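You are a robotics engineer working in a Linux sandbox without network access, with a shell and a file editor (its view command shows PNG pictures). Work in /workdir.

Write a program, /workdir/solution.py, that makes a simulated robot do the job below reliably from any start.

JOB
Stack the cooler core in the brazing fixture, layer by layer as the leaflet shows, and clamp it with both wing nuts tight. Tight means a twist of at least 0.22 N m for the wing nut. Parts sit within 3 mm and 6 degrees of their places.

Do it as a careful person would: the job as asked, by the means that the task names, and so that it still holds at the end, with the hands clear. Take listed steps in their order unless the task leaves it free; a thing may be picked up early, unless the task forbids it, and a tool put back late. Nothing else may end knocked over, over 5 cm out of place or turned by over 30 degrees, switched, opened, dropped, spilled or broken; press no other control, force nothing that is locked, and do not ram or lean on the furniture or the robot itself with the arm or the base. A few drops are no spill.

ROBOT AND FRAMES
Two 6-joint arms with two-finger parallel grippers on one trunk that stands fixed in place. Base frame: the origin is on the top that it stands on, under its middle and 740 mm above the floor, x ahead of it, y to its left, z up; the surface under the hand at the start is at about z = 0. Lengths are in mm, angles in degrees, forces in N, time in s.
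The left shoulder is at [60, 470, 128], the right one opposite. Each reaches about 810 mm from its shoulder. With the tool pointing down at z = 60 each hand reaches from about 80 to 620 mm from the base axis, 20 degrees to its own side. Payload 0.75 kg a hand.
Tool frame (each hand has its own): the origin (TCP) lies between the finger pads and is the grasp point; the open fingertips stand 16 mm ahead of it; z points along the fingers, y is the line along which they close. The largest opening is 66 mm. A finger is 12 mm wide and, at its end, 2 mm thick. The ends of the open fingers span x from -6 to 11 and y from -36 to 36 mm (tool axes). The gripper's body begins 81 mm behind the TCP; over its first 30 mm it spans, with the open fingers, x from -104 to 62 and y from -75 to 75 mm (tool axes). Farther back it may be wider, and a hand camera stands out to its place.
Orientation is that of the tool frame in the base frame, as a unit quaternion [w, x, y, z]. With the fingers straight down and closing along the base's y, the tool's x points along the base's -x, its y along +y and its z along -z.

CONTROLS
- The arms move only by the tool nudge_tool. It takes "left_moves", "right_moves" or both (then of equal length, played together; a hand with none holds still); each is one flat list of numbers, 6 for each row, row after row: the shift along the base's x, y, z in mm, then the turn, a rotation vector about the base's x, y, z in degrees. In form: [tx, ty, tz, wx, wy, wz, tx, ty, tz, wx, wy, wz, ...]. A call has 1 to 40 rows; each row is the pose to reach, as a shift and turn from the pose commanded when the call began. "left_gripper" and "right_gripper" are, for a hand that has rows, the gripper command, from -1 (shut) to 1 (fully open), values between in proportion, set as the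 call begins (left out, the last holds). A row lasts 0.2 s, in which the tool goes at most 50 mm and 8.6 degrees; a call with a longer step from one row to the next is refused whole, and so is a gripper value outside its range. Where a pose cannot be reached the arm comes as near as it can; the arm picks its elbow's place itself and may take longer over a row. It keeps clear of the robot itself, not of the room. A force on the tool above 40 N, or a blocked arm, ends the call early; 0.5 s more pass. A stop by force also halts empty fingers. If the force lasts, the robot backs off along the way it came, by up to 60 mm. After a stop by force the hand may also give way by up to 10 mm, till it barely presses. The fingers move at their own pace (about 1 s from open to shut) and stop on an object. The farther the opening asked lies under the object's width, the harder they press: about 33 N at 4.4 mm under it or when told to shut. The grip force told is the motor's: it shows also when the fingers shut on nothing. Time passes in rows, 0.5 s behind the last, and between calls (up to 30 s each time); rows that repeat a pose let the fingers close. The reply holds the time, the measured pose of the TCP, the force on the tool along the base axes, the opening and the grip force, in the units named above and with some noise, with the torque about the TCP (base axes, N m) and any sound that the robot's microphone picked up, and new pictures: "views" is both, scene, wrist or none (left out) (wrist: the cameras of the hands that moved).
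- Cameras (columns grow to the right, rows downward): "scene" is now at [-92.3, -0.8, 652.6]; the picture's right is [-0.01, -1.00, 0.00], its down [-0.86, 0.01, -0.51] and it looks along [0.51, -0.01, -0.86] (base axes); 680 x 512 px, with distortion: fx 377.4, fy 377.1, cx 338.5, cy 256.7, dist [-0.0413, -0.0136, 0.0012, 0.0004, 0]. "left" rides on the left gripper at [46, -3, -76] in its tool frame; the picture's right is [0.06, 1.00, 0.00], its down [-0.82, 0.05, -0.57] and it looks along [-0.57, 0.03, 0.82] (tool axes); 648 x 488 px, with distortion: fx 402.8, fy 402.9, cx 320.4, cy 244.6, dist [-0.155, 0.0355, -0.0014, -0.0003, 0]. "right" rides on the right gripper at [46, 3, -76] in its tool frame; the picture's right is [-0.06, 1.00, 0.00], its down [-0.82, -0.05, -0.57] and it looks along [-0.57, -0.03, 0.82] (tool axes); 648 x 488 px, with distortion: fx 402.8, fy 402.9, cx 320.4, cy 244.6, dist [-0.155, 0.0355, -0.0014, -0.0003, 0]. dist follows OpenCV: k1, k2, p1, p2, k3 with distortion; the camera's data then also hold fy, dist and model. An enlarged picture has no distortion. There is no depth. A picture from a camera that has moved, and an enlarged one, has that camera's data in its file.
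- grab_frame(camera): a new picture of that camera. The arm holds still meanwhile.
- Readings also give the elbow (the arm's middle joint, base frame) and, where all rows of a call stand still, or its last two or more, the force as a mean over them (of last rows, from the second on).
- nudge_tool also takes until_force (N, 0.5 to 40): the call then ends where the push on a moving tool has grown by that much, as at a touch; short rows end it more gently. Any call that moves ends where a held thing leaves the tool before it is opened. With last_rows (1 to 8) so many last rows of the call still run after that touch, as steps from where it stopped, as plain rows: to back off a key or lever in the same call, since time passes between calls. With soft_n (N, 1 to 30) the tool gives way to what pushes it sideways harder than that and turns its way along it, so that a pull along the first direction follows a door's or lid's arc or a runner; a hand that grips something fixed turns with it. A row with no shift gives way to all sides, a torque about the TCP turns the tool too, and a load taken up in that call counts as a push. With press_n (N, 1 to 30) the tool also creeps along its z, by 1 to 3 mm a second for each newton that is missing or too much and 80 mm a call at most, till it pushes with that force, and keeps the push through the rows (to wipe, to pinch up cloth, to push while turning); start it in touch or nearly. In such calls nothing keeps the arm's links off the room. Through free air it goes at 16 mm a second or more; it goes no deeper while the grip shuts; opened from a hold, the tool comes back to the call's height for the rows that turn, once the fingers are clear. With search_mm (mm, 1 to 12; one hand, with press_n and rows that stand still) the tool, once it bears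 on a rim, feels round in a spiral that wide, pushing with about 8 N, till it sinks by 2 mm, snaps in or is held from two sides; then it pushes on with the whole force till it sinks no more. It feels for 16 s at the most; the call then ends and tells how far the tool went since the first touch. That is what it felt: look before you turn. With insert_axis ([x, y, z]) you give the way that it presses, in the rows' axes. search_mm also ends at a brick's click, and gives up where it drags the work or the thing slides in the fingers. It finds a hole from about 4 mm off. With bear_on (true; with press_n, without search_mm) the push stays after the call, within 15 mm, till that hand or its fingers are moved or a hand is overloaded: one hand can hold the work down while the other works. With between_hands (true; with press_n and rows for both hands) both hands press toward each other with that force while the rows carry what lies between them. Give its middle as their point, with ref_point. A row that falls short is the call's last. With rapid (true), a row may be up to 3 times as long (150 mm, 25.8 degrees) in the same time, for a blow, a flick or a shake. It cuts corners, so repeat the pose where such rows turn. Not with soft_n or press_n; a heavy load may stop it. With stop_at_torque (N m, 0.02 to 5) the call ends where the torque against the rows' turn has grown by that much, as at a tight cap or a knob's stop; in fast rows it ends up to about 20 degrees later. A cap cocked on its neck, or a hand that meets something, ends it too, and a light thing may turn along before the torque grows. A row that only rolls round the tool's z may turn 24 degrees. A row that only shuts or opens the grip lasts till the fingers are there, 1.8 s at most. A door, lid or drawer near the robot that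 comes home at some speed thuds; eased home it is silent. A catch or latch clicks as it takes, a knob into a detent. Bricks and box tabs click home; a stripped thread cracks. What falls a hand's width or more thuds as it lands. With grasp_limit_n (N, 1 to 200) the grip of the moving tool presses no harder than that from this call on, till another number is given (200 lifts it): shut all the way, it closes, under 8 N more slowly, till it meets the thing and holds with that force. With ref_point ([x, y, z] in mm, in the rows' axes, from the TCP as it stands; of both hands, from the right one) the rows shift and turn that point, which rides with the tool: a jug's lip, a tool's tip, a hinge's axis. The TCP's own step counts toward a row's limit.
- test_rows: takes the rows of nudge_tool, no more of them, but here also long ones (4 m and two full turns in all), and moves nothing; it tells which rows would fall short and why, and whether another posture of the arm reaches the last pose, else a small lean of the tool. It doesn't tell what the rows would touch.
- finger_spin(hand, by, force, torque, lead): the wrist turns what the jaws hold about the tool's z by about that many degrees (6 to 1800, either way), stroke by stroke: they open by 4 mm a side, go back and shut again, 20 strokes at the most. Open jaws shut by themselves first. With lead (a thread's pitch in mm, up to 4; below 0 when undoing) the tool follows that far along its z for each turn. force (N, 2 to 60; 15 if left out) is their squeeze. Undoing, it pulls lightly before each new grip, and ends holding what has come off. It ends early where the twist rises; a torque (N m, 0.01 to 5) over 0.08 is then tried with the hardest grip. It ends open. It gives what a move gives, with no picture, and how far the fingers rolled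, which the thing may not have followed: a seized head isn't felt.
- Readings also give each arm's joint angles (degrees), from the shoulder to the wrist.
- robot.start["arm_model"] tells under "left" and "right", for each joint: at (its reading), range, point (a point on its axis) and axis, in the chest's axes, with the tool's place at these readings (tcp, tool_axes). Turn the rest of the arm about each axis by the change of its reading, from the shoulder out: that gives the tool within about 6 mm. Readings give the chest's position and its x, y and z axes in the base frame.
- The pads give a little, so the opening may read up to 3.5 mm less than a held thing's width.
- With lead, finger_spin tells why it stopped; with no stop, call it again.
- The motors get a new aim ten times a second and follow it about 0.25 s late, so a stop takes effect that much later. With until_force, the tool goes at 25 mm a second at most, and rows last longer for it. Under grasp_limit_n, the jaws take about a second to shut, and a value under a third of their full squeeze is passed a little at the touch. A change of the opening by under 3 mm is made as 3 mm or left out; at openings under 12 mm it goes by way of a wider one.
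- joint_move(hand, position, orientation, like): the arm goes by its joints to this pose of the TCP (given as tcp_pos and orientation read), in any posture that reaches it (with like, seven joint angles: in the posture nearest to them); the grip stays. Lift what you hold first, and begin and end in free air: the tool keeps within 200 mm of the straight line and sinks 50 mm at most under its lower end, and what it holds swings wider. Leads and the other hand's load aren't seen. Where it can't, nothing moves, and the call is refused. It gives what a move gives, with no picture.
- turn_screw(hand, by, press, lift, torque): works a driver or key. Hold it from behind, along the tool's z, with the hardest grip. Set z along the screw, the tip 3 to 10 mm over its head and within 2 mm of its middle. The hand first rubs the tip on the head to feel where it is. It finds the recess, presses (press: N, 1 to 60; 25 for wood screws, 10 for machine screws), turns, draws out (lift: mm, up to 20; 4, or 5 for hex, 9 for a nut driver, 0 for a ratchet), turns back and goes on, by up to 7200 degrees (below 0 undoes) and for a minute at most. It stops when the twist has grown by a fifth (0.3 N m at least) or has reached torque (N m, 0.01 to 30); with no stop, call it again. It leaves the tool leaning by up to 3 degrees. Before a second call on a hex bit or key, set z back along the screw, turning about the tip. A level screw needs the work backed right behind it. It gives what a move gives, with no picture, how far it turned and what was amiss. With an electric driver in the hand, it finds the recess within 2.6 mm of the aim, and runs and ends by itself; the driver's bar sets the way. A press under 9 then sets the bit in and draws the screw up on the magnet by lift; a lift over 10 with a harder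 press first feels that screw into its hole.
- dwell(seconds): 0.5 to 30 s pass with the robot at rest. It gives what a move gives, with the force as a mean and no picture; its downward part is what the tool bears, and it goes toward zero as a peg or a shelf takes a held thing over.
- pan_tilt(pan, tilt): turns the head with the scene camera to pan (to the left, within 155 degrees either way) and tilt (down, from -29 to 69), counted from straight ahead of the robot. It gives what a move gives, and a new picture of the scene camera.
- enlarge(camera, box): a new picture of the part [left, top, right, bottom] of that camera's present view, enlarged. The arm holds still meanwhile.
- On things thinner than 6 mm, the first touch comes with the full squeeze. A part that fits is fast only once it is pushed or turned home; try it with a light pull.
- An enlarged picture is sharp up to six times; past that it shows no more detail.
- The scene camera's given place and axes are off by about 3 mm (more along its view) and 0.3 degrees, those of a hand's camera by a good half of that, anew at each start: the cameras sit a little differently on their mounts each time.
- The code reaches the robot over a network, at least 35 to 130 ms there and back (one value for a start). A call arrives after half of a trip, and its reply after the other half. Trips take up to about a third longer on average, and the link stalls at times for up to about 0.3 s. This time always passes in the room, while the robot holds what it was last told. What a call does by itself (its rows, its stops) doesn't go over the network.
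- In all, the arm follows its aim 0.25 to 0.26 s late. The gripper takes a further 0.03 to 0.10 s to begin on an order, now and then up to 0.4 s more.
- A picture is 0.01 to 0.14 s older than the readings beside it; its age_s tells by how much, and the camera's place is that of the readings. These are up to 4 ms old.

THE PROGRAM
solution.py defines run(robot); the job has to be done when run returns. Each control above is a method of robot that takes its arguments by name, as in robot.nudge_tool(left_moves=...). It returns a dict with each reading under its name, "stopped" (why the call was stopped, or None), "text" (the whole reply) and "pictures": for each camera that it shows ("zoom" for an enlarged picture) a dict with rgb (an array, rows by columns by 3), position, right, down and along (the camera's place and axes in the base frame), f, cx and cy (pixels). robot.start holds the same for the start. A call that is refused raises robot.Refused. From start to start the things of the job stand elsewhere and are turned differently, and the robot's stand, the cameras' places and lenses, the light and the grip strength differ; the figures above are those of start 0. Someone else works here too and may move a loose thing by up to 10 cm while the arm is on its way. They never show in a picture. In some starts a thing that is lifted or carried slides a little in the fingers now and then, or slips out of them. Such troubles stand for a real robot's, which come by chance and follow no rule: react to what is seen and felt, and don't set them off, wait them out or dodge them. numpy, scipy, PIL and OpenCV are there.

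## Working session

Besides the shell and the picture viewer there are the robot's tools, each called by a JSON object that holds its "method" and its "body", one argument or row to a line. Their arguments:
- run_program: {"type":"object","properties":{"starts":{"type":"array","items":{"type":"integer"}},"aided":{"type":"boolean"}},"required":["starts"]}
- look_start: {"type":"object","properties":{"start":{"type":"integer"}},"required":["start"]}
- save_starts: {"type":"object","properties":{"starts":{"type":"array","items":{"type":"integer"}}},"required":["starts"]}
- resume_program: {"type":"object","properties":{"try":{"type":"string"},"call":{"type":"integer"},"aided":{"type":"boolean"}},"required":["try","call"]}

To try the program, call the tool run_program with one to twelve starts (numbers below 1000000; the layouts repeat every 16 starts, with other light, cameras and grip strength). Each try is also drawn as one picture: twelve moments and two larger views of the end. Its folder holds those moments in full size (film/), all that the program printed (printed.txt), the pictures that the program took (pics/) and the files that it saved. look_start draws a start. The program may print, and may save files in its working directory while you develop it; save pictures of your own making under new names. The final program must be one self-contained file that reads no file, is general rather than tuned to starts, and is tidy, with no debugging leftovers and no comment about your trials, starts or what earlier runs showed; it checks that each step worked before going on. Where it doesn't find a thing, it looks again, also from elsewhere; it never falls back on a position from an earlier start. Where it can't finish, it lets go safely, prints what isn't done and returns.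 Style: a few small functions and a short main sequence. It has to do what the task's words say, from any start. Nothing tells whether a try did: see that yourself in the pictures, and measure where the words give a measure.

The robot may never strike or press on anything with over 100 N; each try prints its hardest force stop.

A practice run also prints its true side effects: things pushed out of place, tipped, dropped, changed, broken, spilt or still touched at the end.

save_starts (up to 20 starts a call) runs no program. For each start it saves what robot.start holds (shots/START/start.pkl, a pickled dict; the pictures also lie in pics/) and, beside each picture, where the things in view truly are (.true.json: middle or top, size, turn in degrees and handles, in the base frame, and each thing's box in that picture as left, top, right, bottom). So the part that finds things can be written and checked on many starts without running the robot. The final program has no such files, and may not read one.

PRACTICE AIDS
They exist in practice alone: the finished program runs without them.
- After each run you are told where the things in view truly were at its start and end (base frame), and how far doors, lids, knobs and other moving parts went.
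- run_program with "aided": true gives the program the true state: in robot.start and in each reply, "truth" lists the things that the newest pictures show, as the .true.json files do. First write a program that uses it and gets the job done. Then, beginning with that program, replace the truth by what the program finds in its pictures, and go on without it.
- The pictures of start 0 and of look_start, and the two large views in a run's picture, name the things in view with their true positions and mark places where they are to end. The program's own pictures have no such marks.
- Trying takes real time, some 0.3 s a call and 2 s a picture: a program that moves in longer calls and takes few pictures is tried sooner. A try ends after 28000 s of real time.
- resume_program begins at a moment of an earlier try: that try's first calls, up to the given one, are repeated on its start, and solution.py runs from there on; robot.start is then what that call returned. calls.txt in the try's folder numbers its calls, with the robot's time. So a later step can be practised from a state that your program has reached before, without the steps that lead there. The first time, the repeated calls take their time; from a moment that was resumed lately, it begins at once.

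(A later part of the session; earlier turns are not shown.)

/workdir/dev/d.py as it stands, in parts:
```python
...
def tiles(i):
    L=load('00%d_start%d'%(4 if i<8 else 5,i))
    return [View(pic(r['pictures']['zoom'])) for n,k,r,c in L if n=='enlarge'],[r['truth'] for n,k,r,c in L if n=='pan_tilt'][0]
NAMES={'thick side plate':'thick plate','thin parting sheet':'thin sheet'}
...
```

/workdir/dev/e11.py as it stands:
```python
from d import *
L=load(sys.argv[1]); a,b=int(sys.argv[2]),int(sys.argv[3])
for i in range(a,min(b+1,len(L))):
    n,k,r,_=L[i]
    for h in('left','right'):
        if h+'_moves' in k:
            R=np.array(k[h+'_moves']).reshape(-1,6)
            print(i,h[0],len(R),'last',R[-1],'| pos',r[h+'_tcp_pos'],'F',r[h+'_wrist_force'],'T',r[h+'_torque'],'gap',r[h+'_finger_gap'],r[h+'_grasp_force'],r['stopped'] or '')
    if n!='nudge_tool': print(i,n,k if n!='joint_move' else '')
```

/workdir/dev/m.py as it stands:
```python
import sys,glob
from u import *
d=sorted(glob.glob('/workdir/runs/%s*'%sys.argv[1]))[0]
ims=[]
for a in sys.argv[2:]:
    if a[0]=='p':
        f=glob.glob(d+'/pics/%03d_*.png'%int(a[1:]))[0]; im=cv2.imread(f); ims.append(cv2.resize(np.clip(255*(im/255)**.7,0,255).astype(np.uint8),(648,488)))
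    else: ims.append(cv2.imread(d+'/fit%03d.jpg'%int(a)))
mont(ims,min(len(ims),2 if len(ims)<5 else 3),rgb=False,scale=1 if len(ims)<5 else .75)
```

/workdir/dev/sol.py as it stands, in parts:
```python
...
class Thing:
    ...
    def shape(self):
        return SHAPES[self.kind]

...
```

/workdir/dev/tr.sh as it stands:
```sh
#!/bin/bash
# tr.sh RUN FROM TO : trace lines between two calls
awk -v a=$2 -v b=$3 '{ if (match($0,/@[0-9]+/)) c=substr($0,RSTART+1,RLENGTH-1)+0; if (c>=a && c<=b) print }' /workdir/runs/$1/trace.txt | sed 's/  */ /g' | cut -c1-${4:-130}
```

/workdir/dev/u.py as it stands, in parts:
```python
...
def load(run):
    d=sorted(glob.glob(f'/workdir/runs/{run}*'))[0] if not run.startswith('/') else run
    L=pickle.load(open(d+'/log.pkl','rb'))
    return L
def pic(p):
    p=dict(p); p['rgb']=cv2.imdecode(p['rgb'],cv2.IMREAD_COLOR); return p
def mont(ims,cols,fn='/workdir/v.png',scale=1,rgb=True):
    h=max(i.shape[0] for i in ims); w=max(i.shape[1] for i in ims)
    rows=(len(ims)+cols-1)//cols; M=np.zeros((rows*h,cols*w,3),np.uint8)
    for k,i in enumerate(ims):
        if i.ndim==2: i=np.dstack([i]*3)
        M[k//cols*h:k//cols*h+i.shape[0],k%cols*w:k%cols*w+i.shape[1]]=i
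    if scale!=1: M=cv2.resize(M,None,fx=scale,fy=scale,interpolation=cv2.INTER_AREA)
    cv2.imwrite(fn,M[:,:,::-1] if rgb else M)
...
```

```bash
cd /workdir; dev/tr.sh 035_start213 700 960 130 | grep -vE "take_bear|top " | sed 's/^ //' | grep -vE "^lower z3"
```

```text
fit 128 @701 check_grip/hand pressure bar q 0.90/166 s 0.85 x [ 0.6 -0.3 -0.6 -0. -0.3 0. ]
trim z100 [ 0.2 0.2 1.6 0.1 -0.2 0. ] @702
fit 129 @703 check_grip/hand pressure bar q 1.00/166 s 0.98 x [-0.4 0.1 -0.4 0. -0.4 -0.1]
fit 130 @704 check_aim/head pressure bar q 1.00/213 s 1.00 x [ 0.9 0.3 0.7 -0.2 0.8 -0.2]
trim z100 [-0.2 -0.3 1.1 0.3 0.1 0.1] @705
lower z66 [-0.8 0.1 0.3 -0. -0.1 0. ] @706
fit 131 @715 stack_part/head pressure bar q 0.88/285 s 0.84 x [-0.2 -0.2 -0.5 0.6 0.1 0. ]
fit 132 @715 stack_part/head pressure bar q 1.00/286 s 0.99 x [-0.1 -0.3 -0.8 -2.1 0.2 0.1]
nut False z 77.8
== nut @718 t1409
take right wing nut [ 385.3 -384.7 0. ] yaw 61 hold [-4.1 0. 4. ] lean 0 cost 0.1 to [ 257. -112.7 80.8] @720 t1409
fit 134 @724 look_at/hand wing nut q 0.88/108 s 0.85 x [-0.1 -0.9 -0.3 -0. -0. 1.3]
lower z4 [-0.4 0.9 -1. 0.1 0.2 0.1] @726
trim z4 [ 0.2 0. -0.8 -0.3 0.1 0. ] @727
took gap 37.1 force 32.8 @728 t1426
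fit 135 @733 check_grip/hand wing nut q 0.90/104 s 0.86 x [ 1. 0. 1.3 0.2 -0.8 -0.2]
trim z100 [ 0. 0.4 -0.4 -0.2 -0.2 -0. ] @736
fit 136 @737 check_grip/hand wing nut q 0.91/101 s 0.88 x [-0.1 -0. 0.3 0.1 -0.2 -0.1]
fit 137 @737 check_aim/hand fixture q 0.95/75 s 0.87 x [-1.2 0.5 -0.4 0. 0. -0. ]
fit 138 @737 check_aim/hand fixture q 0.97/78 s 0.95 x [-0.3 0.6 0.3 -0. -0. 0. ]
trim z100 [-0.4 -0.1 -0.3 -0.3 0. -0.2] @738
lower z81 [-0.8 0.3 2.8 -0. 0.2 0.2] @739
spin 58/59 Tz 0.04 gap 36.7 [ 256.7 -112.1 98.4] @740
fit 139 @750 locate_nut/head wing nut q 0.97/112 s 0.96 x [ 0.5 -0.4 3.3 0. 0. 1.4]
nut True z 81.1
nut False z 77.8
== nut @753 t1466
take right wing nut [ 220. -347.5 0. ] yaw 154 hold [-4.1 0. 4. ] lean 0 cost 0.5 to [257.7 56.8 80.8] @753 t1466
fit 141 @758 look_at/hand wing nut q 0.95/106 s 0.93 x [-0.5 -0.6 -0.2 -0. -0. -1.3]
lower z4 [ 0.9 0.5 0.1 -0. 0. -0. ] @760
trim z4 [ 0.9 0.5 0. -0. 0. -0. ] @760
took gap 38.5 force 32.4 @761 t1487
fit 142 @766 check_grip/hand wing nut q 0.45/105 s 0.43 x [ 2.8 0.7 -0.4 -0.1 0.4 0. ]
TROUBLE @766 t1497 Trouble: the wing nut does not show between the fingers.
lower z4 [-0.8 0.5 -0.2 -0.1 0.1 -0.1] @772
survey @787 t1526 missing []
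nut False z 77.8
== nut @790 t1526
take right wing nut [ 219.2 -346.8 0. ] yaw 154 hold [-4.1 0. 4. ] lean 0 cost 0.5 to [257.7 56.8 80.8] @792 t1526
fit 144 @797 look_at/hand wing nut q 0.94/109 s 0.92 x [-0.3 4.1 -0.1 -0. -0. -0. ]
fit 145 @799 look_at/hand wing nut q 0.98/105 s 0.97 x [ 0.2 0.1 0.1 -0. -0. -0.2]
lower z4 [ 0.4 0.2 -0.4 0.1 0. 0. ] @801
trim z4 [ 0.4 0.2 -0.4 0.1 0. 0. ] @801
took gap 37.1 force 32.7 @802 t1549
fit 146 @807 check_grip/hand wing nut q 0.93/103 s 0.91 x [ 1. -0.4 2.2 -0.3 -0.3 0.3]
trim z100 [-0.5 0.1 -0.2 0.1 0.2 0. ] @810
fit 147 @811 check_grip/hand wing nut q 0.91/102 s 0.89 x [-0.3 -0. 0.6 -0.3 0.3 0.2]
fit 148 @811 check_aim/hand fixture q 0.90/73 s 0.87 x [ 0.1 0.8 0.1 -0. -0. 0. ]
trim z99 [ 0.2 -0.4 -0. 0.2 -0. 0.2] @811
TROUBLE @813 t1572 Trouble: the right hand met something 15 mm too early.
lower z1 [-0.7 -0.1 0.3 -0. 0. -0.1] @820
survey @835 t1606 missing []
nut False z 77.8
== nut @838 t1606
take right wing nut [ 218.7 -346.8 0. ] yaw 154 hold [-4.1 0. 4. ] lean 0 cost 0.5 to [257.7 56.8 80.8] @840 t1606
fit 150 @845 look_at/hand wing nut q 0.96/111 s 0.95 x [-1.8 0.5 -0.2 -0. -0. -0.6]
lower z4 [-1.3 -0.7 -0. 0. 0.1 0. ] @847
trim z4 [-0.2 0.3 -0.1 0.4 -0.2 0.2] @848
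took gap 38.5 force 32.6 @849 t1628
fit 151 @854 check_grip/hand wing nut q 0.25/96 s 0.24 x [ 5.5 0.4 1.3 -0.1 1.8 0. ]
TROUBLE @854 t1639 Trouble: the wing nut does not show between the fingers.
lower z4 [ 0. 0.4 0.1 0.1 -0.1 -0. ] @858
survey @873 t1668 missing []
nut False z 77.8
== nut @876 t1668
take right wing nut [ 213.3 -355.9 0. ] yaw 153 hold [-4.1 0. 4. ] lean 0 cost 0.5 to [257.7 56.8 80.8] @878 t1668
fit 153 @883 look_at/hand wing nut q 0.95/106 s 0.91 x [-0.3 -0.5 -0.2 -0. -0. -0.6]
lower z4 [ 1.6 -0.2 -0.1 0.1 -0.2 0.2] @885
trim z4 [ 1.6 0. 0.1 0.1 -0.3 0.3] @888
took gap 37.4 force 33.1 @889 t1694
fit 154 @894 check_grip/hand wing nut q 0.69/103 s 0.64 x [ 1.5 0.4 0.6 0.1 -1. -0.3]
trim z102 [ 0.1 -0.3 -1.2 0.3 0.2 -0. ] @897
fit 155 @898 check_grip/hand wing nut q 0.72/105 s 0.70 x [-0.1 0.2 0.6 0.1 -0.4 -0.3]
fit 156 @898 check_aim/hand fixture q 0.79/70 s 0.76 x [ 0.1 0.4 0. -0. 0. -0. ]
trim z101 [ 0.1 0.5 -2.1 0.5 1. -0.1] @902
@904 nudge_tool stopped: stopped in row 8 (right hand): the held thing left the tool; the commanded pose is now the measured one 
TROUBLE @904 t1722 Trouble: the wing nut slipped out of the right hand.
hunt wing nut [350.7 96. 10. ] ypr [-2.5 0. 0. ] @914 t1739
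hunt wing nut [349.9 96.3 10.2] ypr [-0. -0.2 -1. ] @921 t1759
fit 157 @921 track_down q 0.90/223 s 0.91 x [ 0.2 -0.1 -0. 0. 0. 0.2]
tracked wing nut [350.1 96.2 10.2] ypr [ 0.1 -0.2 -1. ] @921 t1759
survey @932 t1783 missing []
nut False z 77.8
== nut @935 t1783
take left wing nut [350.1 96. 0.2] yaw 0 hold [-4.1 0. 4. ] lean 0 cost 0.1 to [257.7 56.8 80.8] @935 t1783
fit 159 @940 look_at/hand wing nut q 0.87/104 s 0.87 x [-0.1 -0.1 0.1 -0. -0. 0.4]
lower z4 [-0.2 0.3 0.4 -0. -0.1 -0.2] @942
trim z5 [-0.2 0.3 -0. -0. -0.1 -0.2] @942
took gap 38.5 force 32.7 @943 t1802
fit 160 @947 check_grip/hand wing nut q 0.86/100 s 0.80 x [-0.4 0.2 -0.3 0.1 0.6 -0. ]
trim z103 [0.3 0.2 1.3 0. 0.1 0.2] @948
fit 161 @949 check_grip/hand wing nut q 0.87/102 s 0.76 x [-0. -0. 0.1 0.1 -0.1 0. ]
fit 162 @949 check_aim/hand fixture q 0.87/56 s 0.82 x [ 0.2 -0. 0. -0. -0. -0. ]
trim z103 [ 0. -0.3 0. 0.2 -0.1 0.2] @951
lower z84 [-0.1 0.2 3.5 0. -0. -0.2] @952
spin 113/114 Tz 0.05 gap 38.5 [258.3 56.3 102. ] @953
```

```bash
cd /workdir/dev; python3 m.py 035_start213 142 147 151 155; dev=1; python3 e11.py 035_start213 810 814 | cut -c1-200; python3 e11.py 035_start213 900 905 | cut -c1-200
```

```text
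810 r 5 last [ 0.03  0.79  1.04  0.3  -0.04  0.01] | pos [258.6, 57.9, 115.8] F [-0.9, -3.0, -1.7] T [-0.14, 0.0, 0.02] gap 36.7 33.2 
811 grab_frame {'camera': 'right'}
812 r 15 last [  0.9    0.55 -19.53  -0.29  -0.01  -0.19] | pos [260.5, 59.7, 111.3] F [2.9, 6.9, 9.7] T [-0.21, 0.04, 0.01] gap 36.7 34.0 
813 r 12 last [-0. -0. -0.  0. -0. -0.] | pos [260.4, 59.3, 111.2] F [-5.3, -14.8, -0.5] T [0.12, -0.1, -0.04] gap 36.4 33.0 
814 r 5 last [ 0.51  0.89 22.85  1.49 -0.6  -0.05] | pos [260.8, 59.9, 119.3] F [1.1, 0.0, -0.6] T [0.03, 0.03, 0.02] gap 36.4 32.8 
900 r 5 last [-0.07  0.11  0.56  0.04 -0.06  0.13] | pos [261.0, 57.6, 117.1] F [2.5, 7.3, 2.1] T [-0.16, 0.11, -0.05] gap 37.4 32.9 
901 r 5 last [0.09 0.1  0.32 0.09 0.1  0.03] | pos [260.1, 58.6, 114.3] F [5.0, 14.1, 2.3] T [-0.19, -0.01, -0.01] gap 37.4 33.3 
902 r 5 last [ 0.4   0.79  1.48  0.29 -0.18  0.04] | pos [260.4, 58.7, 115.3] F [1.7, 5.6, 1.2] T [-0.16, 0.09, -0.03] gap 37.1 32.8 
903 r 14 last [  0.02   0.64 -18.64  -0.39  -0.97  -0.02] | pos [261.5, 59.7, 112.9] F [2.7, 8.5, 9.7] T [-0.22, 0.21, 0.04] gap 37.1 33.4 
904 r 12 last [-0. -0. -0.  0. -0. -0.] | pos [260.4, 56.9, 91.4] F [-1.3, -2.2, 1.9] T [0.07, 0.0, -0.02] gap 10.8 32.9 stopped in row 8 (right hand): the held thing left the tool; the commanded pose
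905 r 2 last [0. 0. 0. 0. 0. 0.] | pos [260.4, 56.9, 91.4] F [-0.8, 0.0, 0.6] T [-0.01, 0.02, -0.02] gap 22.0 0.0 
```

View /workdir/v.png

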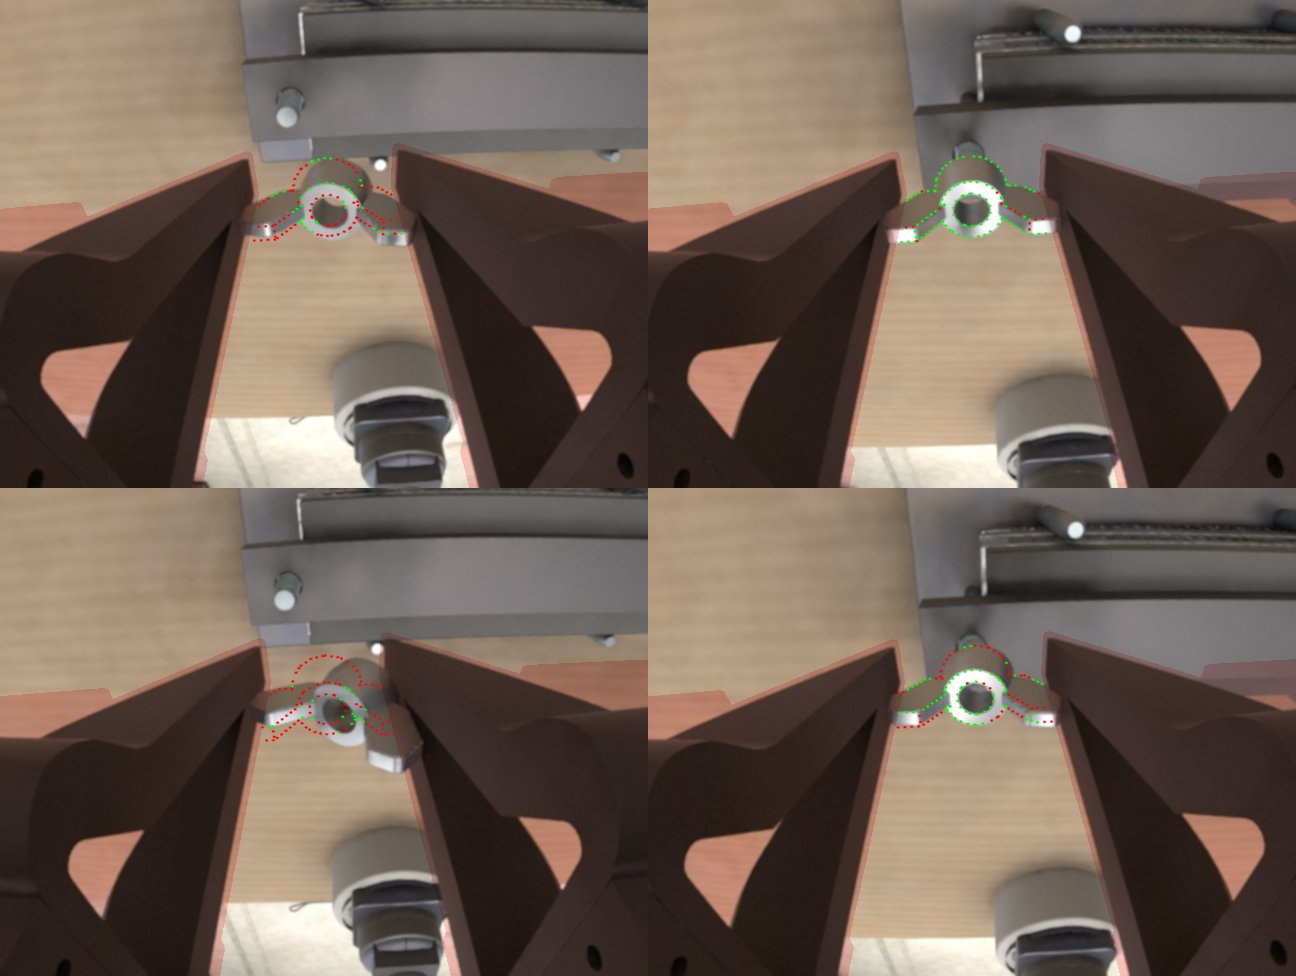

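```bash
cd /workdir/dev; cat > zo.py <<'E'
"""zo.py RUN cols x0 y0 x1 y1 calls... : crops of logged pictures"""
from d import *
L=pickle.load(open(glob.glob('/workdir/runs/%s/log.pkl'%sys.argv[1])[0],'rb')); cols=int(sys.argv[2]); x0,y0,x1,y1=map(int,sys.argv[3:7]); ims=[]
for c in map(int,sys.argv[7:]):
    while not L[c][2].get('pictures'): c-=1
    im=pic(list(L[c][2]['pictures'].values())[0])['rgb'][y0:y1,x0:x1]; im=np.clip(255*(im/255)**.6,0,255).astype(np.uint8); s=min(1300/cols/im.shape[1],3)
    im=cv2.resize(im,None,fx=s,fy=s,interpolation=cv2.INTER_CUBIC); cv2.putText(im,str(c),(4,16),0,.55,(255,255,0),1); ims.append(im)
mont(ims,cols)
E
python3 zo.py 035_start213 4 20 120 260 400 606 644 679 715
```

```text
(no output)
```

View /workdir/v.png

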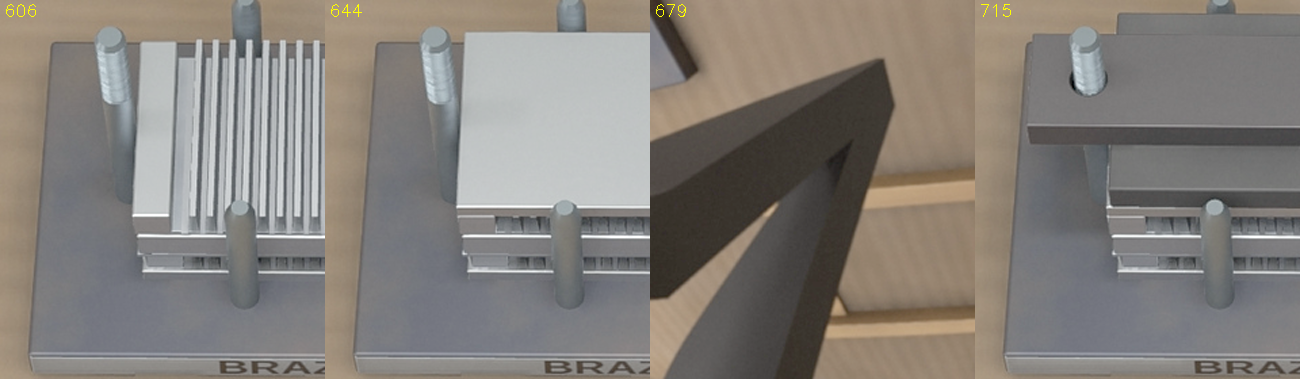

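```bash
cd /workdir/dev; grep -E "enlarge" ../runs/035_start213/calls.txt | awk '$1>780{printf "%s ",$1}'; echo;  python3 zo.py 035_start213 5 20 120 260 400 934 963 1033 1085 1120; cd ..; dev/tr.sh 035_start213 955 1130 100 | grep -E "==|nut True|MOVED|spin" | grep -v "1[45][09]/150" | tr '\n' '|'
```

```text
781 782 783 784 785 786 787 789 790 829 830 831 832 833 834 835 837 838 867 868 869 870 871 872 873 875 876 914 915 926 927 928 929 930 931 932 934 935 963 964 966 967 1036 1037 1096 1097 
 nut True z 81.2|== tighten @964 t1840| nut True z 81.1| nut True z 81.7| spin 8/150 Tz 0.03 gap 18.7 [ 258.2 -111.3 97.8] @1012| spin 15/16 Tz 0.21 gap 19.4 [ 258.3 -111.5 97.8] @1013| spin 23/23 Tz 0.29 gap 19.8 [ 258.4 -111.6 97.8] @1014| spin 31/31 Tz 0.27 gap 20.2 [ 258.5 -111.8 97.9] @1015| spin 39/39 Tz 0.23 gap 20.2 [ 258.6 -111.8 98. ] @1016| spin 47/47 Tz 0.20 gap 20.2 [ 258.7 -111.8 97.9] @1017| spin 55/55 Tz 0.21 gap 20.2 [ 258.7 -112. 98. ] @1018| spin 63/63 Tz 0.27 gap 20.2 [ 258.9 -112.1 98. ] @1019| spin 71/71 Tz 0.29 gap 20.2 [ 259.1 -112.3 98. ] @1020| spin 79/79 Tz 0.23 gap 20.2 [ 259.2 -112.5 97.6] @1021| spin 86/87 Tz 0.34 gap 20.5 [ 259.6 -112.6 97.7] @1022| spin 95/94 Tz 0.25 gap 20.5 [ 259.7 -112.8 97.6] @1023| spin 102/103 Tz 0.32 gap 20.5 [ 258.9 -113. 97. ] @1024| spin 110/110 Tz 0.32 gap 20.5 [ 258.1 -113.1 97.3] @1025| spin 118/118 Tz 0.41 gap 20.9 [ 257.6 -113.4 97.5] @1026| spin 75/73 Tz -0.04 gap 53.6 [ 258.4 -112.1 97.8] @1027| nut True z 74.3|== tighten @1031 t2030| FIXTURE MOVED [-1.1 -0.4 -0. 0. 0. -0.9]| nut True z 80.3| nut True z 81.5| spin 147/148 Tz 0.09 gap 19.8 [256.6 59.5 96.5] @1074| spin 155/155 Tz 0.14 gap 19.8 [257.1 59.7 95.7] @1075| spin 163/163 Tz 0.12 gap 19.8 [257.3 59.9 95.8] @1076| spin 30/150 Tz 0.06 gap 19.8 [257. 57.1 93.7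] @1079| spin 38/38 Tz -0.02 gap 19.8 [257. 56.9 93.7] @1080| spin 45/46 Tz 0.16 gap 19.1 [256.7 57.1 93.8] @1081| spin 53/53 Tz 0.19 gap 19.4 [256.5 57.4 93.9] @1082| spin 61/61 Tz 0.26 gap 19.4 [256.4 57.5 94.4] @1083| spin 69/69 Tz 0.31 gap 19.4 [256.3 57.7 94.3] @1084| spin 76/77 Tz 0.31 gap 16.9 [256.1 57.3 94.3] @1085| spin 84/84 Tz 0.48 gap 16.9 [256. 57.5 94.3] @1086| spin 41/39 Tz 0.02 gap 54.0 [257. 57.3 94.2] @1087| nut True z 75.6|== tighten @1091 t2202| nut True z 74.6| nut True z 74.4| spin 73/73 Tz -0.02 gap 19.4 [ 256.3 -110.7 96.9] @1104| spin 81/81 Tz -0.03 gap 19.4 [ 256.4 -111. 97.1] @1105| spin 89/89 Tz 0.04 gap 19.4 [ 256.1 -110.8 97.3] @1106| spin 97/97 Tz 0.02 gap 19.4 [ 256.5 -110.7 97.3] @1107| spin 105/105 Tz 0.07 gap 20.2 [ 256.8 -110.9 97.2] @1108| spin 112/113 Tz 0.34 gap 20.9 [ 256.9 -112. 97.1] @1109| spin 112/120 Tz 0.23 gap 20.9 [ 257. -112.1 97.2] @1110| spin 69/67 Tz -0.06 gap 53.6 [ 258.1 -111.8 97.2] @1111| nut True z 74.1|
```

```bash
cd /workdir/dev; python3 zo.py 035_start213 4 0 100 680 420 934 963 1036 1096; python3 - <<'E'
import cv2,numpy as np
a=cv2.imread('/workdir/v.png'); 
from d import *
L=pickle.load(open('/workdir/runs/035_start213/log.pkl','rb'))
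ims=[np.clip(255*(pic(L[c][2]['pictures']['zoom'])['rgb'][100:420]/255)**.6,0,255).astype(np.uint8) for c in (934,963,1036,1096)]
mont(ims,2)
E
```

```text
(no output)
```

View /workdir/v.png

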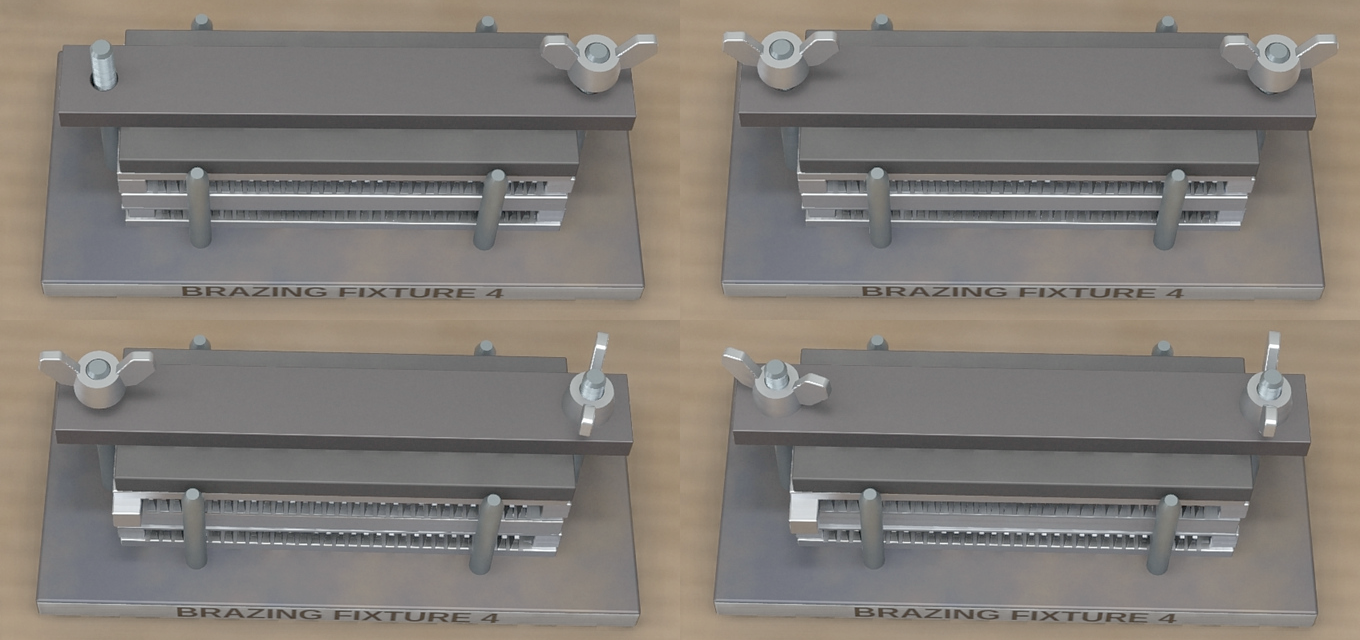

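```bash
cd /workdir; for s in 208 209 210 211 212 213 214 215 216 217 218 219; do echo -n "$s "; grep -E "stack_part/head" runs/035_start$s/trace.txt | awk '{k=$3; l[k]=$0; if(!(k in seen)){seen[k]=1; o[n++]=k}} END{for(i=0;i<n;i++) print l[o[i]]}' | grep -E "bar|fin" | grep -v pressure | sed 's/\[/ /; s/\]//' | awk '{ if($1=="fin") printf "%s(%s,%s) ",substr($5,1,1),$8,$9; else printf "%s(%s,%s) ",toupper(substr($5,1,1)),$12,$13}'; echo; done; for s in 208 209 210 211 212 214 215 216 217; do echo -n "$s "; grep -E "spin|== tighten" runs/035_start$s/trace.txt | awk '/== tighten/{printf "| "; f=1} f&&$1=="spin"&&$4>0.12{printf "%s ",substr($4,3)}'; echo; done
```

```text
208 S(0.,-0.) w(-0.4,0.4) S(-0.,0.1) L(0.9,-0.3) n(-1.,-0.3) L(-0.,-0.7) S(-1.8,0.2) w(0.,0.) S(0.3,0.5) 
209 S(-1.2,0.3) w(0.4,1.1) S(-0.7,1.1) L(0.2,-0.2) n(-0.6,0.3) L(-0.,-0.4) S(-0.3,0.2) w(0.,0.8) S(-0.6,-0.8) 
210 S(0.6,0.4) w(0.4,0.8) S(0.4,-0.6) L(1.1,-1.) n(0.6,0.) L(-1.1,-0.7) S(-0.4,-0.7) w(0.4,0.4) S(0.9,0.4) 
211 S(-0.9,1.1) w(-0.4,0.8) S(-0.5,0.4) L(-0.3,0.7) n(0.6,1.3) L(-0.3,0.6) S(-2.7,1.6) w(-0.4,0.4) S(-0.4,0.7) 
212 S(-1.3,-0.2) w(-0.4,0.8) S(0.1,0.4) L(-0.6,0.5) n(-0.6,0.) L(-0.3,0.7) S(-0.6,-1.4) w(-2.7,-0.8) S(-0.3,1.1) 
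213 S(-0.6,0.5) w(0.4,0.8) S(1.3,1.2) L(0.3,-0.9) n(-0.,-1.3) L(-0.3,-0.8) S(-0.8,0.5) w(0.4,-0.) S(-0.6,-0.5) 
214 S(-0.2,0.8) w(-0.,0.8) S(0.,1.) L(-0.7,0.1) n(-0.6,0.3) L(0.1,-0.5) S(0.5,0.4) w(0.,-0.8) S(-0.7,0.) 
215 S(-1.6,0.) w(-0.4,0.) S(-0.8,0.1) L(0.7,-0.2) n(0.3,0.6) L(-0.2,0.1) S(0.7,-0.7) w(0.,0.4) S(-0.,1.1) 
216 S(0.5,0.2) w(0.4,0.8) S(0.7,1.3) L(-0.4,0.6) n(-0.6,0.6) L(2.5,0.8) S(-0.,0.1) w(0.4,0.8) S(0.2,0.9) 
217 S(0.6,1.) w(0.,0.8) S(-0.1,1.6) L(-0.5,0.7) n(-1.,1.3) L(-0.5,1.8) S(0.2,0.4) w(0.,0.4) S(-0.5,1.4) 
218 S(-1.2,-0.4) w(-0.4,0.8) S(-0.4,-0.8) L(0.9,-0.4) n(0.3,-2.9) L(0.8,-0.6) S(-0.8,0.) w(-0.4,-0.4) S(0.1,-0.4) 
219 S(-1.3,0.7) w(-0.,0.8) S(0.1,-0.5) L(0.3,0.3) n(0.6,0.) L(0.,-0.2) S(0.5,0.3) w(0.4,0.8) 
208 | 16 20 25 26 35 41 | 20 25 37 42 | 24 13 
209 | 24 31 37 | 24 29 36 49 | 
210 | 26 17 16 20 15 | 13 20 17 18 22 26 28 31 32 40 | 26 18 
211 | 20 34 39 | 22 27 32 48 | 32 22 
212 | 19 27 36 40 | 20 26 31 43 | 16 
214 | 22 30 42 | 22 28 35 46 | 29 46 
215 | 24 35 38 | 19 25 29 39 | 24 
216 | | 18 22 34 33 | 
217 | 23 30 35 32 | 17 22 28 41 | 19 
```

```bash
cd /workdir; for s in 210 216; do echo "$s "; grep -E "spin|== tighten|torque grew|nut True" runs/035_start$s/trace.txt | awk '/== tighten/{printf "\n| "; f=1} f&&$1=="spin"{printf "%s %s g%s; ",$2,$4,$6} f&&/grew/{printf "STOP(%s) ",$7} f&&/nut True/{printf "z%s ",$4}'; echo; done; dev/tr.sh 035_start218 690 970 120 | grep -vE "take_bear|top |lower z3" | sed 's/^ //' | head -70
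```

```text
210 

| z81.9 z81.7 150/150 0.02 g20.8; 149/150 0.11 g20.8; 149/150 0.02 g19.8; 149/150 0.10 g20.2; 149/150 0.09 g19.2; 149/150 0.10 g19.5; 149/150 0.06 g19.8; 149/150 0.03 g18.6; 149/150 0.04 g19.8; 149/150 0.07 g20.8; 149/150 0.09 g20.5; STOP(11) 19/150 0.02 g19.5; 27/27 0.11 g20.5; 34/35 0.12 g20.8; 42/42 0.26 g21.1; 51/50 0.12 g19.2; 51/59 0.02 g18.6; 58/59 0.06 g18.9; 66/66 0.12 g19.5; 74/74 0.17 g20.2; 74/82 0.09 g19.2; 82/82 0.11 g19.8; 82/90 0.03 g18.9; 90/90 0.07 g19.2; 98/98 0.10 g19.2; 105/106 0.06 g19.5; 113/113 0.16 g19.8; 121/121 0.20 g20.5; 122/129 0.05 g18.9; STOP(8) 128/130 0.15 g16.6; 83/83 -0.01 g53.8; z76.1 
| z81.6 z81.5 150/150 0.05 g18.2; 150/150 0.05 g19.5; 150/150 0.04 g19.5; 150/150 0.02 g16.6; 149/150 0.03 g19.5; 150/150 0.04 g19.5; 149/150 0.08 g19.5; 149/150 0.07 g19.2; 149/150 0.02 g19.5; 149/150 0.06 g20.5; 149/150 0.00 g19.5; 149/150 0.07 g19.5; 10/150 0.04 g19.8; 18/18 0.13 g20.2; 25/26 0.20 g20.5; 33/33 0.17 g20.8; 41/41 0.18 g20.8; 49/49 0.22 g20.8; 57/57 0.26 g20.8; 64/65 0.28 g21.1; 73/72 0.31 g21.1; 80/81 0.32 g21.4; 88/88 0.40 g21.4; 45/43 -0.02 g54.4; z74.4 
| z74.9 z75.0 -6/-5 0.04 g19.8; 1/2 0.03 g19.8; 9/9 0.05 g19.8; 17/17 0.05 g19.8; 26/25 0.03 g19.8; 33/34 0.26 g20.2; STOP(7) 36/41 0.18 g20.5; -9/-9 -0.04 g53.8; z74.8 
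216 

| z80.7 z81.4 150/150 0.01 g20.0; 150/150 0.06 g19.3; 150/150 0.03 g19.4; 150/150 0.05 g19.4; 150/150 -0.02 g19.4; 149/150 0.05 g19.2; 149/150 0.02 g19.4; 150/150 0.05 g19.6; 149/150 0.01 g19.1; 149/150 0.03 g19.3; 149/150 0.07 g19.6; STOP(10) 8/150 -0.05 g29.2; 15/16 0.04 g19.9; STOP(8) 21/23 -0.03 g19.8; -23/-24 -0.01 g53.8; z75.2 
| z80.9 z82.3 150/150 0.07 g19.8; 149/150 0.06 g19.4; 149/150 0.06 g19.4; 149/150 0.07 g19.7; 149/150 0.05 g19.4; 149/150 0.07 g19.7; 149/150 0.05 g19.4; 149/150 0.04 g19.7; 149/150 0.05 g19.4; 149/150 0.05 g19.7; 149/150 0.03 g19.6; STOP(14) 58/150 -0.02 g19.9; 65/66 0.18 g20.2; 73/73 0.22 g20.2; 80/81 0.34 g20.8; 88/88 0.33 g21.0; 45/43 -0.01 g54.0; z77.1 
| z75.0 z74.3 -11/-10 0.00 g19.8; -3/-3 0.02 g19.8; 5/5 0.00 g19.8; 13/13 0.02 g19.8; 21/21 0.04 g19.9; STOP(8) 27/29 0.12 g20.4; -17/-18 -0.02 g54.4; z73.8 
lower z56 [ 0.5 -0.4 1.9 -0.2 -0.1 -0. ] @690
fit 122 @699 stack_part/head graphite block q 0.99/234 s 0.96 x [ 0.4 0.1 -0.4 -0.1 -0.2 -0.1]
== pressure bar @699 t1345
take left pressure bar [575.3 118.4 0. ] yaw -107 hold [0. 0. 4.7] lean 11 cost 15.3 SLIDE to [433.8 259.8 0. ] @699 t1
fit 124 @704 look_at/hand pressure bar q 1.00/214 s 0.97 x [-0.4 -1.2 0.2 0.1 -0. -0.1]
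lower z5 [-0.6 0.1 0.4 0. 0.1 0.1] @706
trim z5 [-0.6 0.1 -0. 0. 0.1 0.1] @706
took gap 27.7 force 32.8 @709 t1378
take left pressure bar [437.3 256.1 0. ] yaw -107 hold [0. 0. 1.5] lean 0 cost 0.0 to [260.4 69.7 68.8] @713 t1385
fit 126 @717 look_at/hand pressure bar q 1.00/148 s 0.98 x [ 1.3 -1.1 0. 0. -0. 0.1]
lower z1 [-0.3 0.1 -0.1 0. 0.2 -0.1] @719
trim z1 [-0.3 0.1 -0.1 0. 0.2 -0.1] @719
took gap 27.7 force 33.0 @720 t1396
fit 127 @724 check_grip/hand pressure bar q 1.00/162 s 0.98 x [-1. 0.1 0.9 0. 0. 0.3]
trim z99 [-0.3 0.2 1.5 -0.1 -0. 0.1] @726
fit 128 @727 check_grip/hand pressure bar q 1.00/163 s 0.98 x [-0.2 -0.1 -0.7 0. -0.5 0.1]
fit 129 @728 check_aim/head pressure bar q 0.99/206 s 0.97 x [ 0.3 -0. 0.5 0.1 0.4 -0.1]
trim z99 [-0.4 -0.1 -0.5 -0.1 -0. 0.1] @730
lower z66 [ 0.5 -0.8 3. -0.4 -0.1 -0. ] @733
fit 130 @742 stack_part/head pressure bar q 0.93/281 s 0.92 x [ 0.5 1.4 0.7 -0.7 0.5 0.2]
nut False z 77.8
== nut @745 t1432
take right wing nut [ 405.7 -438.3 0. ] yaw 64 hold [-4.1 0. 4. ] lean 0 cost 0.1 to [260.5 -15.1 80.8] @745 t1432
fit 132 @749 look_at/hand wing nut q 0.83/106 s 0.81 x [ 0.1 0.2 0.2 -0. -0. 3.3]
lower z4 [0.2 0.6 0.1 0.1 0.2 0.1] @751
trim z4 [ 0.2 0.6 -0. 0.1 0.2 0.1] @751
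took gap 36.7 force 33.1 @752 t1447
fit 133 @757 check_grip/hand wing nut q 0.86/99 s 0.84 x [ 0.5 0.1 1.9 0.2 -0.5 -0.2]
fit 134 @757 check_grip/hand wing nut q 0.92/100 s 0.91 x [ 0.5 0.1 1.6 0.2 0. -0.2]
trim z101 [-0.1 -0.3 -0.6 0. 0.1 -0. ] @761
fit 135 @762 check_grip/hand wing nut q 0.93/101 s 0.92 x [-0.3 0.1 1. 0.1 -0.8 -0.2]
fit 136 @762 check_aim/hand fixture q 0.84/71 s 0.80 x [ 0. -0.1 0.1 -0. -0. 0. ]
trim z100 [-0. 0.1 0.7 -0.1 0.9 -0.1] @764
TROUBLE @766 t1476 Trouble: the right hand met something 15 mm too early.
lower z1 [ 0.8 0.6 1.4 0.1 -0.4 -0.1] @773
survey @787 t1506 missing []
nut False z 77.8
== nut @790 t1506
take right wing nut [ 406.2 -438.2 0. ] yaw 64 hold [-4.1 0. 4. ] lean 0 cost 0.1 to [260.5 -15.1 80.8] @790 t1506
fit 138 @794 look_at/hand wing nut q 0.83/105 s 0.83 x [ 1.1 0.1 0.1 -0. -0. 0.4]
lower z4 [ 0. 0.6 0.8 0. -0. 0.1] @796
trim z5 [ 0. 0.6 -0. 0. -0. 0.1] @796
took gap 38.5 force 32.4 @797 t1522
@800 nudge_tool stopped: stopped in row 17 (right hand): the held thing left the tool; the commanded pose is now the me
TROUBLE @800 t1532 Trouble: the wing nut slipped out of the right hand.
hunt wing nut [ 258.9 -140.5 10. ] ypr [-106.5 0. 0. ] @809 t1546
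hunt wing nut [ 265.8 -154.6 6.9] ypr [-143.1 -59.9 173.7] @816 t1564
fit 139 @816 track_down q 0.84/186 s 0.83 x [-0.3 -0.2 -0.3 0.5 -0.3 0.3]
tracked wing nut [ 266.3 -154.6 6.7] ypr [-143.7 -59.6 174.7] @816 t1564
survey @827 t1588 missing []
nut False z 77.8
== nut @830 t1588
take right wing nut [ 273.8 -150.2 11.7] yaw 36 hold [-4.1 0. 5.8] lean 20 cost 26.3 to [ 406.2 -438.2 0. ] @843 t1588
@848 nudge_tool stopped: stopped in row 4 (right hand): the force on the tool passed its limit at 52 N (the readings ar
TROUBLE @848 t1617 Trouble: the right arm was stopped: stopped in row 4 (right hand): the force on the tool passed its l
hunt wing nut [ 257.8 -142.5 10. ] ypr [-106.8 0. 0. ] @858 t1636
hunt wing nut [ 266.2 -154.7 7.1] ypr [-150.6 -56.3 179.6] @865 t1654
fit 141 @865 track_down q 0.80/195 s 0.85 x [-0.4 -0.2 0.1 0.6 -0. -0.5]
tracked wing nut [ 266.5 -154.9 6.7] ypr [-149.7 -56.2 179.3] @865 t1654
survey @876 t1679 missing []
nut False z 77.8
== nut @879 t1679
take right wing nut [ 273.7 -150.8 12.3] yaw 30 hold [-4.1 0. 5.3] lean 15 cost 25.7 to [160. 0. 0.] @880 t1679
@885 nudge_tool stopped: stopped in row 3 (right hand): the force on the tool passed its limit at 50 N (the readings ar
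TROUBLE @885 t1707 Trouble: the right arm was stopped: stopped in row 3 (right hand): the force on the tool passed its l
@887 joint_move stopped: stopped (right hand): the force on the tool passed its limit at 40 N (the readings are from af
hunt wing nut [286. -75.1 10.1] ypr [-98.6 0. 0.4] @893 t1724
hunt wing nut [ 267.6 -151.5 7. ] ypr [ 37.6 58.2 177. ] @900 t1743
fit 143 @900 track_down q 0.77/190 s 0.78 x [ 0.5 -0.6 0.4 0.1 0.3 -0.5]
tracked wing nut [ 267.2 -151.1 6.3] ypr [ 38.6 57.9 177.8] @900 t1743
```

```bash
cd /workdir; dev/tr.sh 035_start219 660 790 110 | grep -vE "take_bear|top |lower z3|look_at|lower z[12] |trim z[12] " | sed 's/^ //' | head -60; cd dev; python3 e11.py 035_start219 696 701 | cut -c1-150;  python3 - <<'E'
from d import *
def g(run,c):
    L=pickle.load(open('/workdir/runs/%s/log.pkl'%run,'rb'))
    while L[c][0]!='enlarge': c-=1
    return np.clip(255*(pic(L[c][2]['pictures']['zoom'])['rgb'][100:420]/255)**.6,0,255).astype(np.uint8)
mont([g('035_start218',742),g('035_start218',954),g('035_start219',660),g('035_start219',713)],2)
E
```

```text
fin 104 @660 stack_part/head wide fin True [0.4 0.8 0. 0. 0. 0. ]
== short bar @660 t1417
take right short bar [ 364.2 -368. 0. ] yaw 0 hold [0. 0. 1.9] lean 5 cost 0.7 to [212.5 97.3 43.7] @660 t141
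took gap 52.9 force 22.6 @667 t1429
fit 108 @672 check_grip/hand short bar q 0.96/113 s 0.90 x [-0. -0.2 0.3 0.1 -0.7 -0.1]
trim z99 [-0.2 -1.1 -1.4 -0.4 -0.3 0.1] @677
fit 109 @678 check_grip/hand short bar q 0.99/113 s 0.99 x [-0. 0. 0. 0.1 -0.1 0. ]
fit 110 @678 check_aim/hand fixture q 0.93/261 s 0.86 x [ 0.3 1. 0. 0. 0. -0. ]
trim z99 [-0.6 -0.7 1.5 -0.3 -0.5 0.1] @682
fit 111 @683 check_grip/hand short bar q 1.00/113 s 1.00 x [ 0.2 1. 0.1 0.1 0.5 -0.1]
fit 112 @683 check_aim/hand fixture q 0.91/267 s 0.88 x [ 0.4 0.8 -0. 0. -0. -0. ]
trim z99 [-0.1 0.1 -0.7 0.1 -0.6 0. ] @687
fit 113 @688 check_grip/hand short bar q 1.00/113 s 1.00 x [ 0.2 0.8 -0.1 0.1 0.8 -0.1]
fit 114 @688 check_aim/hand fixture q 0.91/260 s 0.91 x [ 0.1 0.7 0.1 0. 0. -0. ]
trim z99 [ 0.1 0.4 -2.1 -0. -0.5 0. ] @692
lower z55 [-0.8 -0.3 -3.4 -0.6 -0. 0.1] @693
trim z55 [-0.1 -0.3 -1.1 -0.2 -0.4 0. ] @695
lower z53 [ 0.8 -1.4 -1.3 -0.6 -0.1 -0. ] @698
TROUBLE @700 t1487 Trouble: the right hand met something 6 mm too early.
survey @720 t1515 missing []
== short bar @720 t1515
take right short bar [ 364.7 -368.6 0. ] yaw 1 hold [0. 0. 1.9] lean 5 cost 0.7 to [212.5 97.3 43.7] @720 t15
took gap 52.9 force 22.3 @727 t1529
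fit 118 @732 check_grip/hand short bar q 0.97/112 s 0.96 x [-0.4 -0.2 0.6 0.1 -0. -0.2]
trim z100 [-0.5 0.1 -0.2 -0.1 0.1 -0.1] @733
fit 119 @734 check_grip/hand short bar q 0.99/112 s 0.99 x [ 0. 0. 0.1 0. -0.5 0.1]
fit 120 @734 check_aim/hand fixture q 0.92/262 s 0.91 x [ 0.1 0.9 -0.1 0. 0. -0.1]
trim z100 [ 0.2 0.2 -1.6 -0.6 -0.2 -0. ] @736
lower z55 [ 0.4 -1. -3.8 -0.3 0. 0.2] @737
trim z55 [ 0.1 -0.1 -1.9 0.1 0.2 0.1] @739
lower z53 [ 0.9 -1.2 -2.7 -0.5 -0.1 0. ] @740
TROUBLE @742 t1559 Trouble: the right hand met something 6 mm too early.
survey @762 t1587 missing []
== short bar @762 t1587
take right short bar [ 365.8 -368.3 0. ] yaw 1 hold [0. 0. 1.9] lean 5 cost 0.7 to [212.5 97.3 43.7] @762 t15
took gap 52.9 force 22.9 @769 t1602
fit 124 @774 check_grip/hand short bar q 0.97/112 s 0.92 x [-0.1 -0.3 0.4 0.2 -0.1 -0.1]
trim z100 [-0.3 0.3 1.2 -0.1 0.3 0. ] @777
fit 125 @778 check_grip/hand short bar q 1.00/112 s 1.00 x [-0.1 0. 0.2 0.1 -0. 0.1]
fit 126 @778 check_aim/hand fixture q 0.90/262 s 0.85 x [ 0.2 0.8 -0.2 0. 0. -0.1]
trim z100 [ 0.2 -0.2 -0.1 -0.2 0.3 0. ] @780
lower z55 [ 0.2 0.1 -3.8 -0.4 0.1 0.2] @781
trim z55 [0. 0.3 1.2 0.4 0.1 0. ] @783
lower z53 [-0.1 -1.5 -0.5 -0.2 0.1 -0. ] @785
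TROUBLE @787 t1638 Trouble: the right hand met something 7 mm too early.
696 r 6 last [ 0.19  3.39 -2.23  0.18  0.36  0.07] | pos [213.7, 86.0, 71.5] F [-3.2, -11.8, -2.7] T [0.13, 0.0, -0.01] gap 52.9 22.4 
697 r 6 last [ 0.  0.  0. -0.  0.  0.] | pos [214.2, 86.1, 72.5] F [-3.0, -13.8, -3.7] T [0.12, 0.01, 0.01] gap 52.9 21.8 
698 r 7 last [-0. -0. -0.  0. -0. -0.] | pos [214.2, 86.1, 67.2] F [-2.4, -9.1, -4.0] T [0.08, -0.12, 0.03] gap 52.9 22.4 
699 r 9 last [ 0.1  -0.2  -9.02 -0.    0.   -0.05] | pos [213.9, 86.3, 65.8] F [-3.1, -11.9, -1.7] T [0.04, 0.0, 0.01] gap 52.9 22.5 
700 r 8 last [ 0.  0.  0. -0.  0.  0.] | pos [213.9, 86.4, 65.7] F [1.1, -0.9, 5.1] T [-0.2, 0.15, 0.02] gap 52.9 22.6 
701 r 10 last [-0.13 -2.42 59.04  0.16 -0.22  0.32] | pos [214.5, 87.3, 122.0] F [2.7, 8.9, 2.4] T [-0.15, 0.03, -0.03] gap 52.9 22.5 
```

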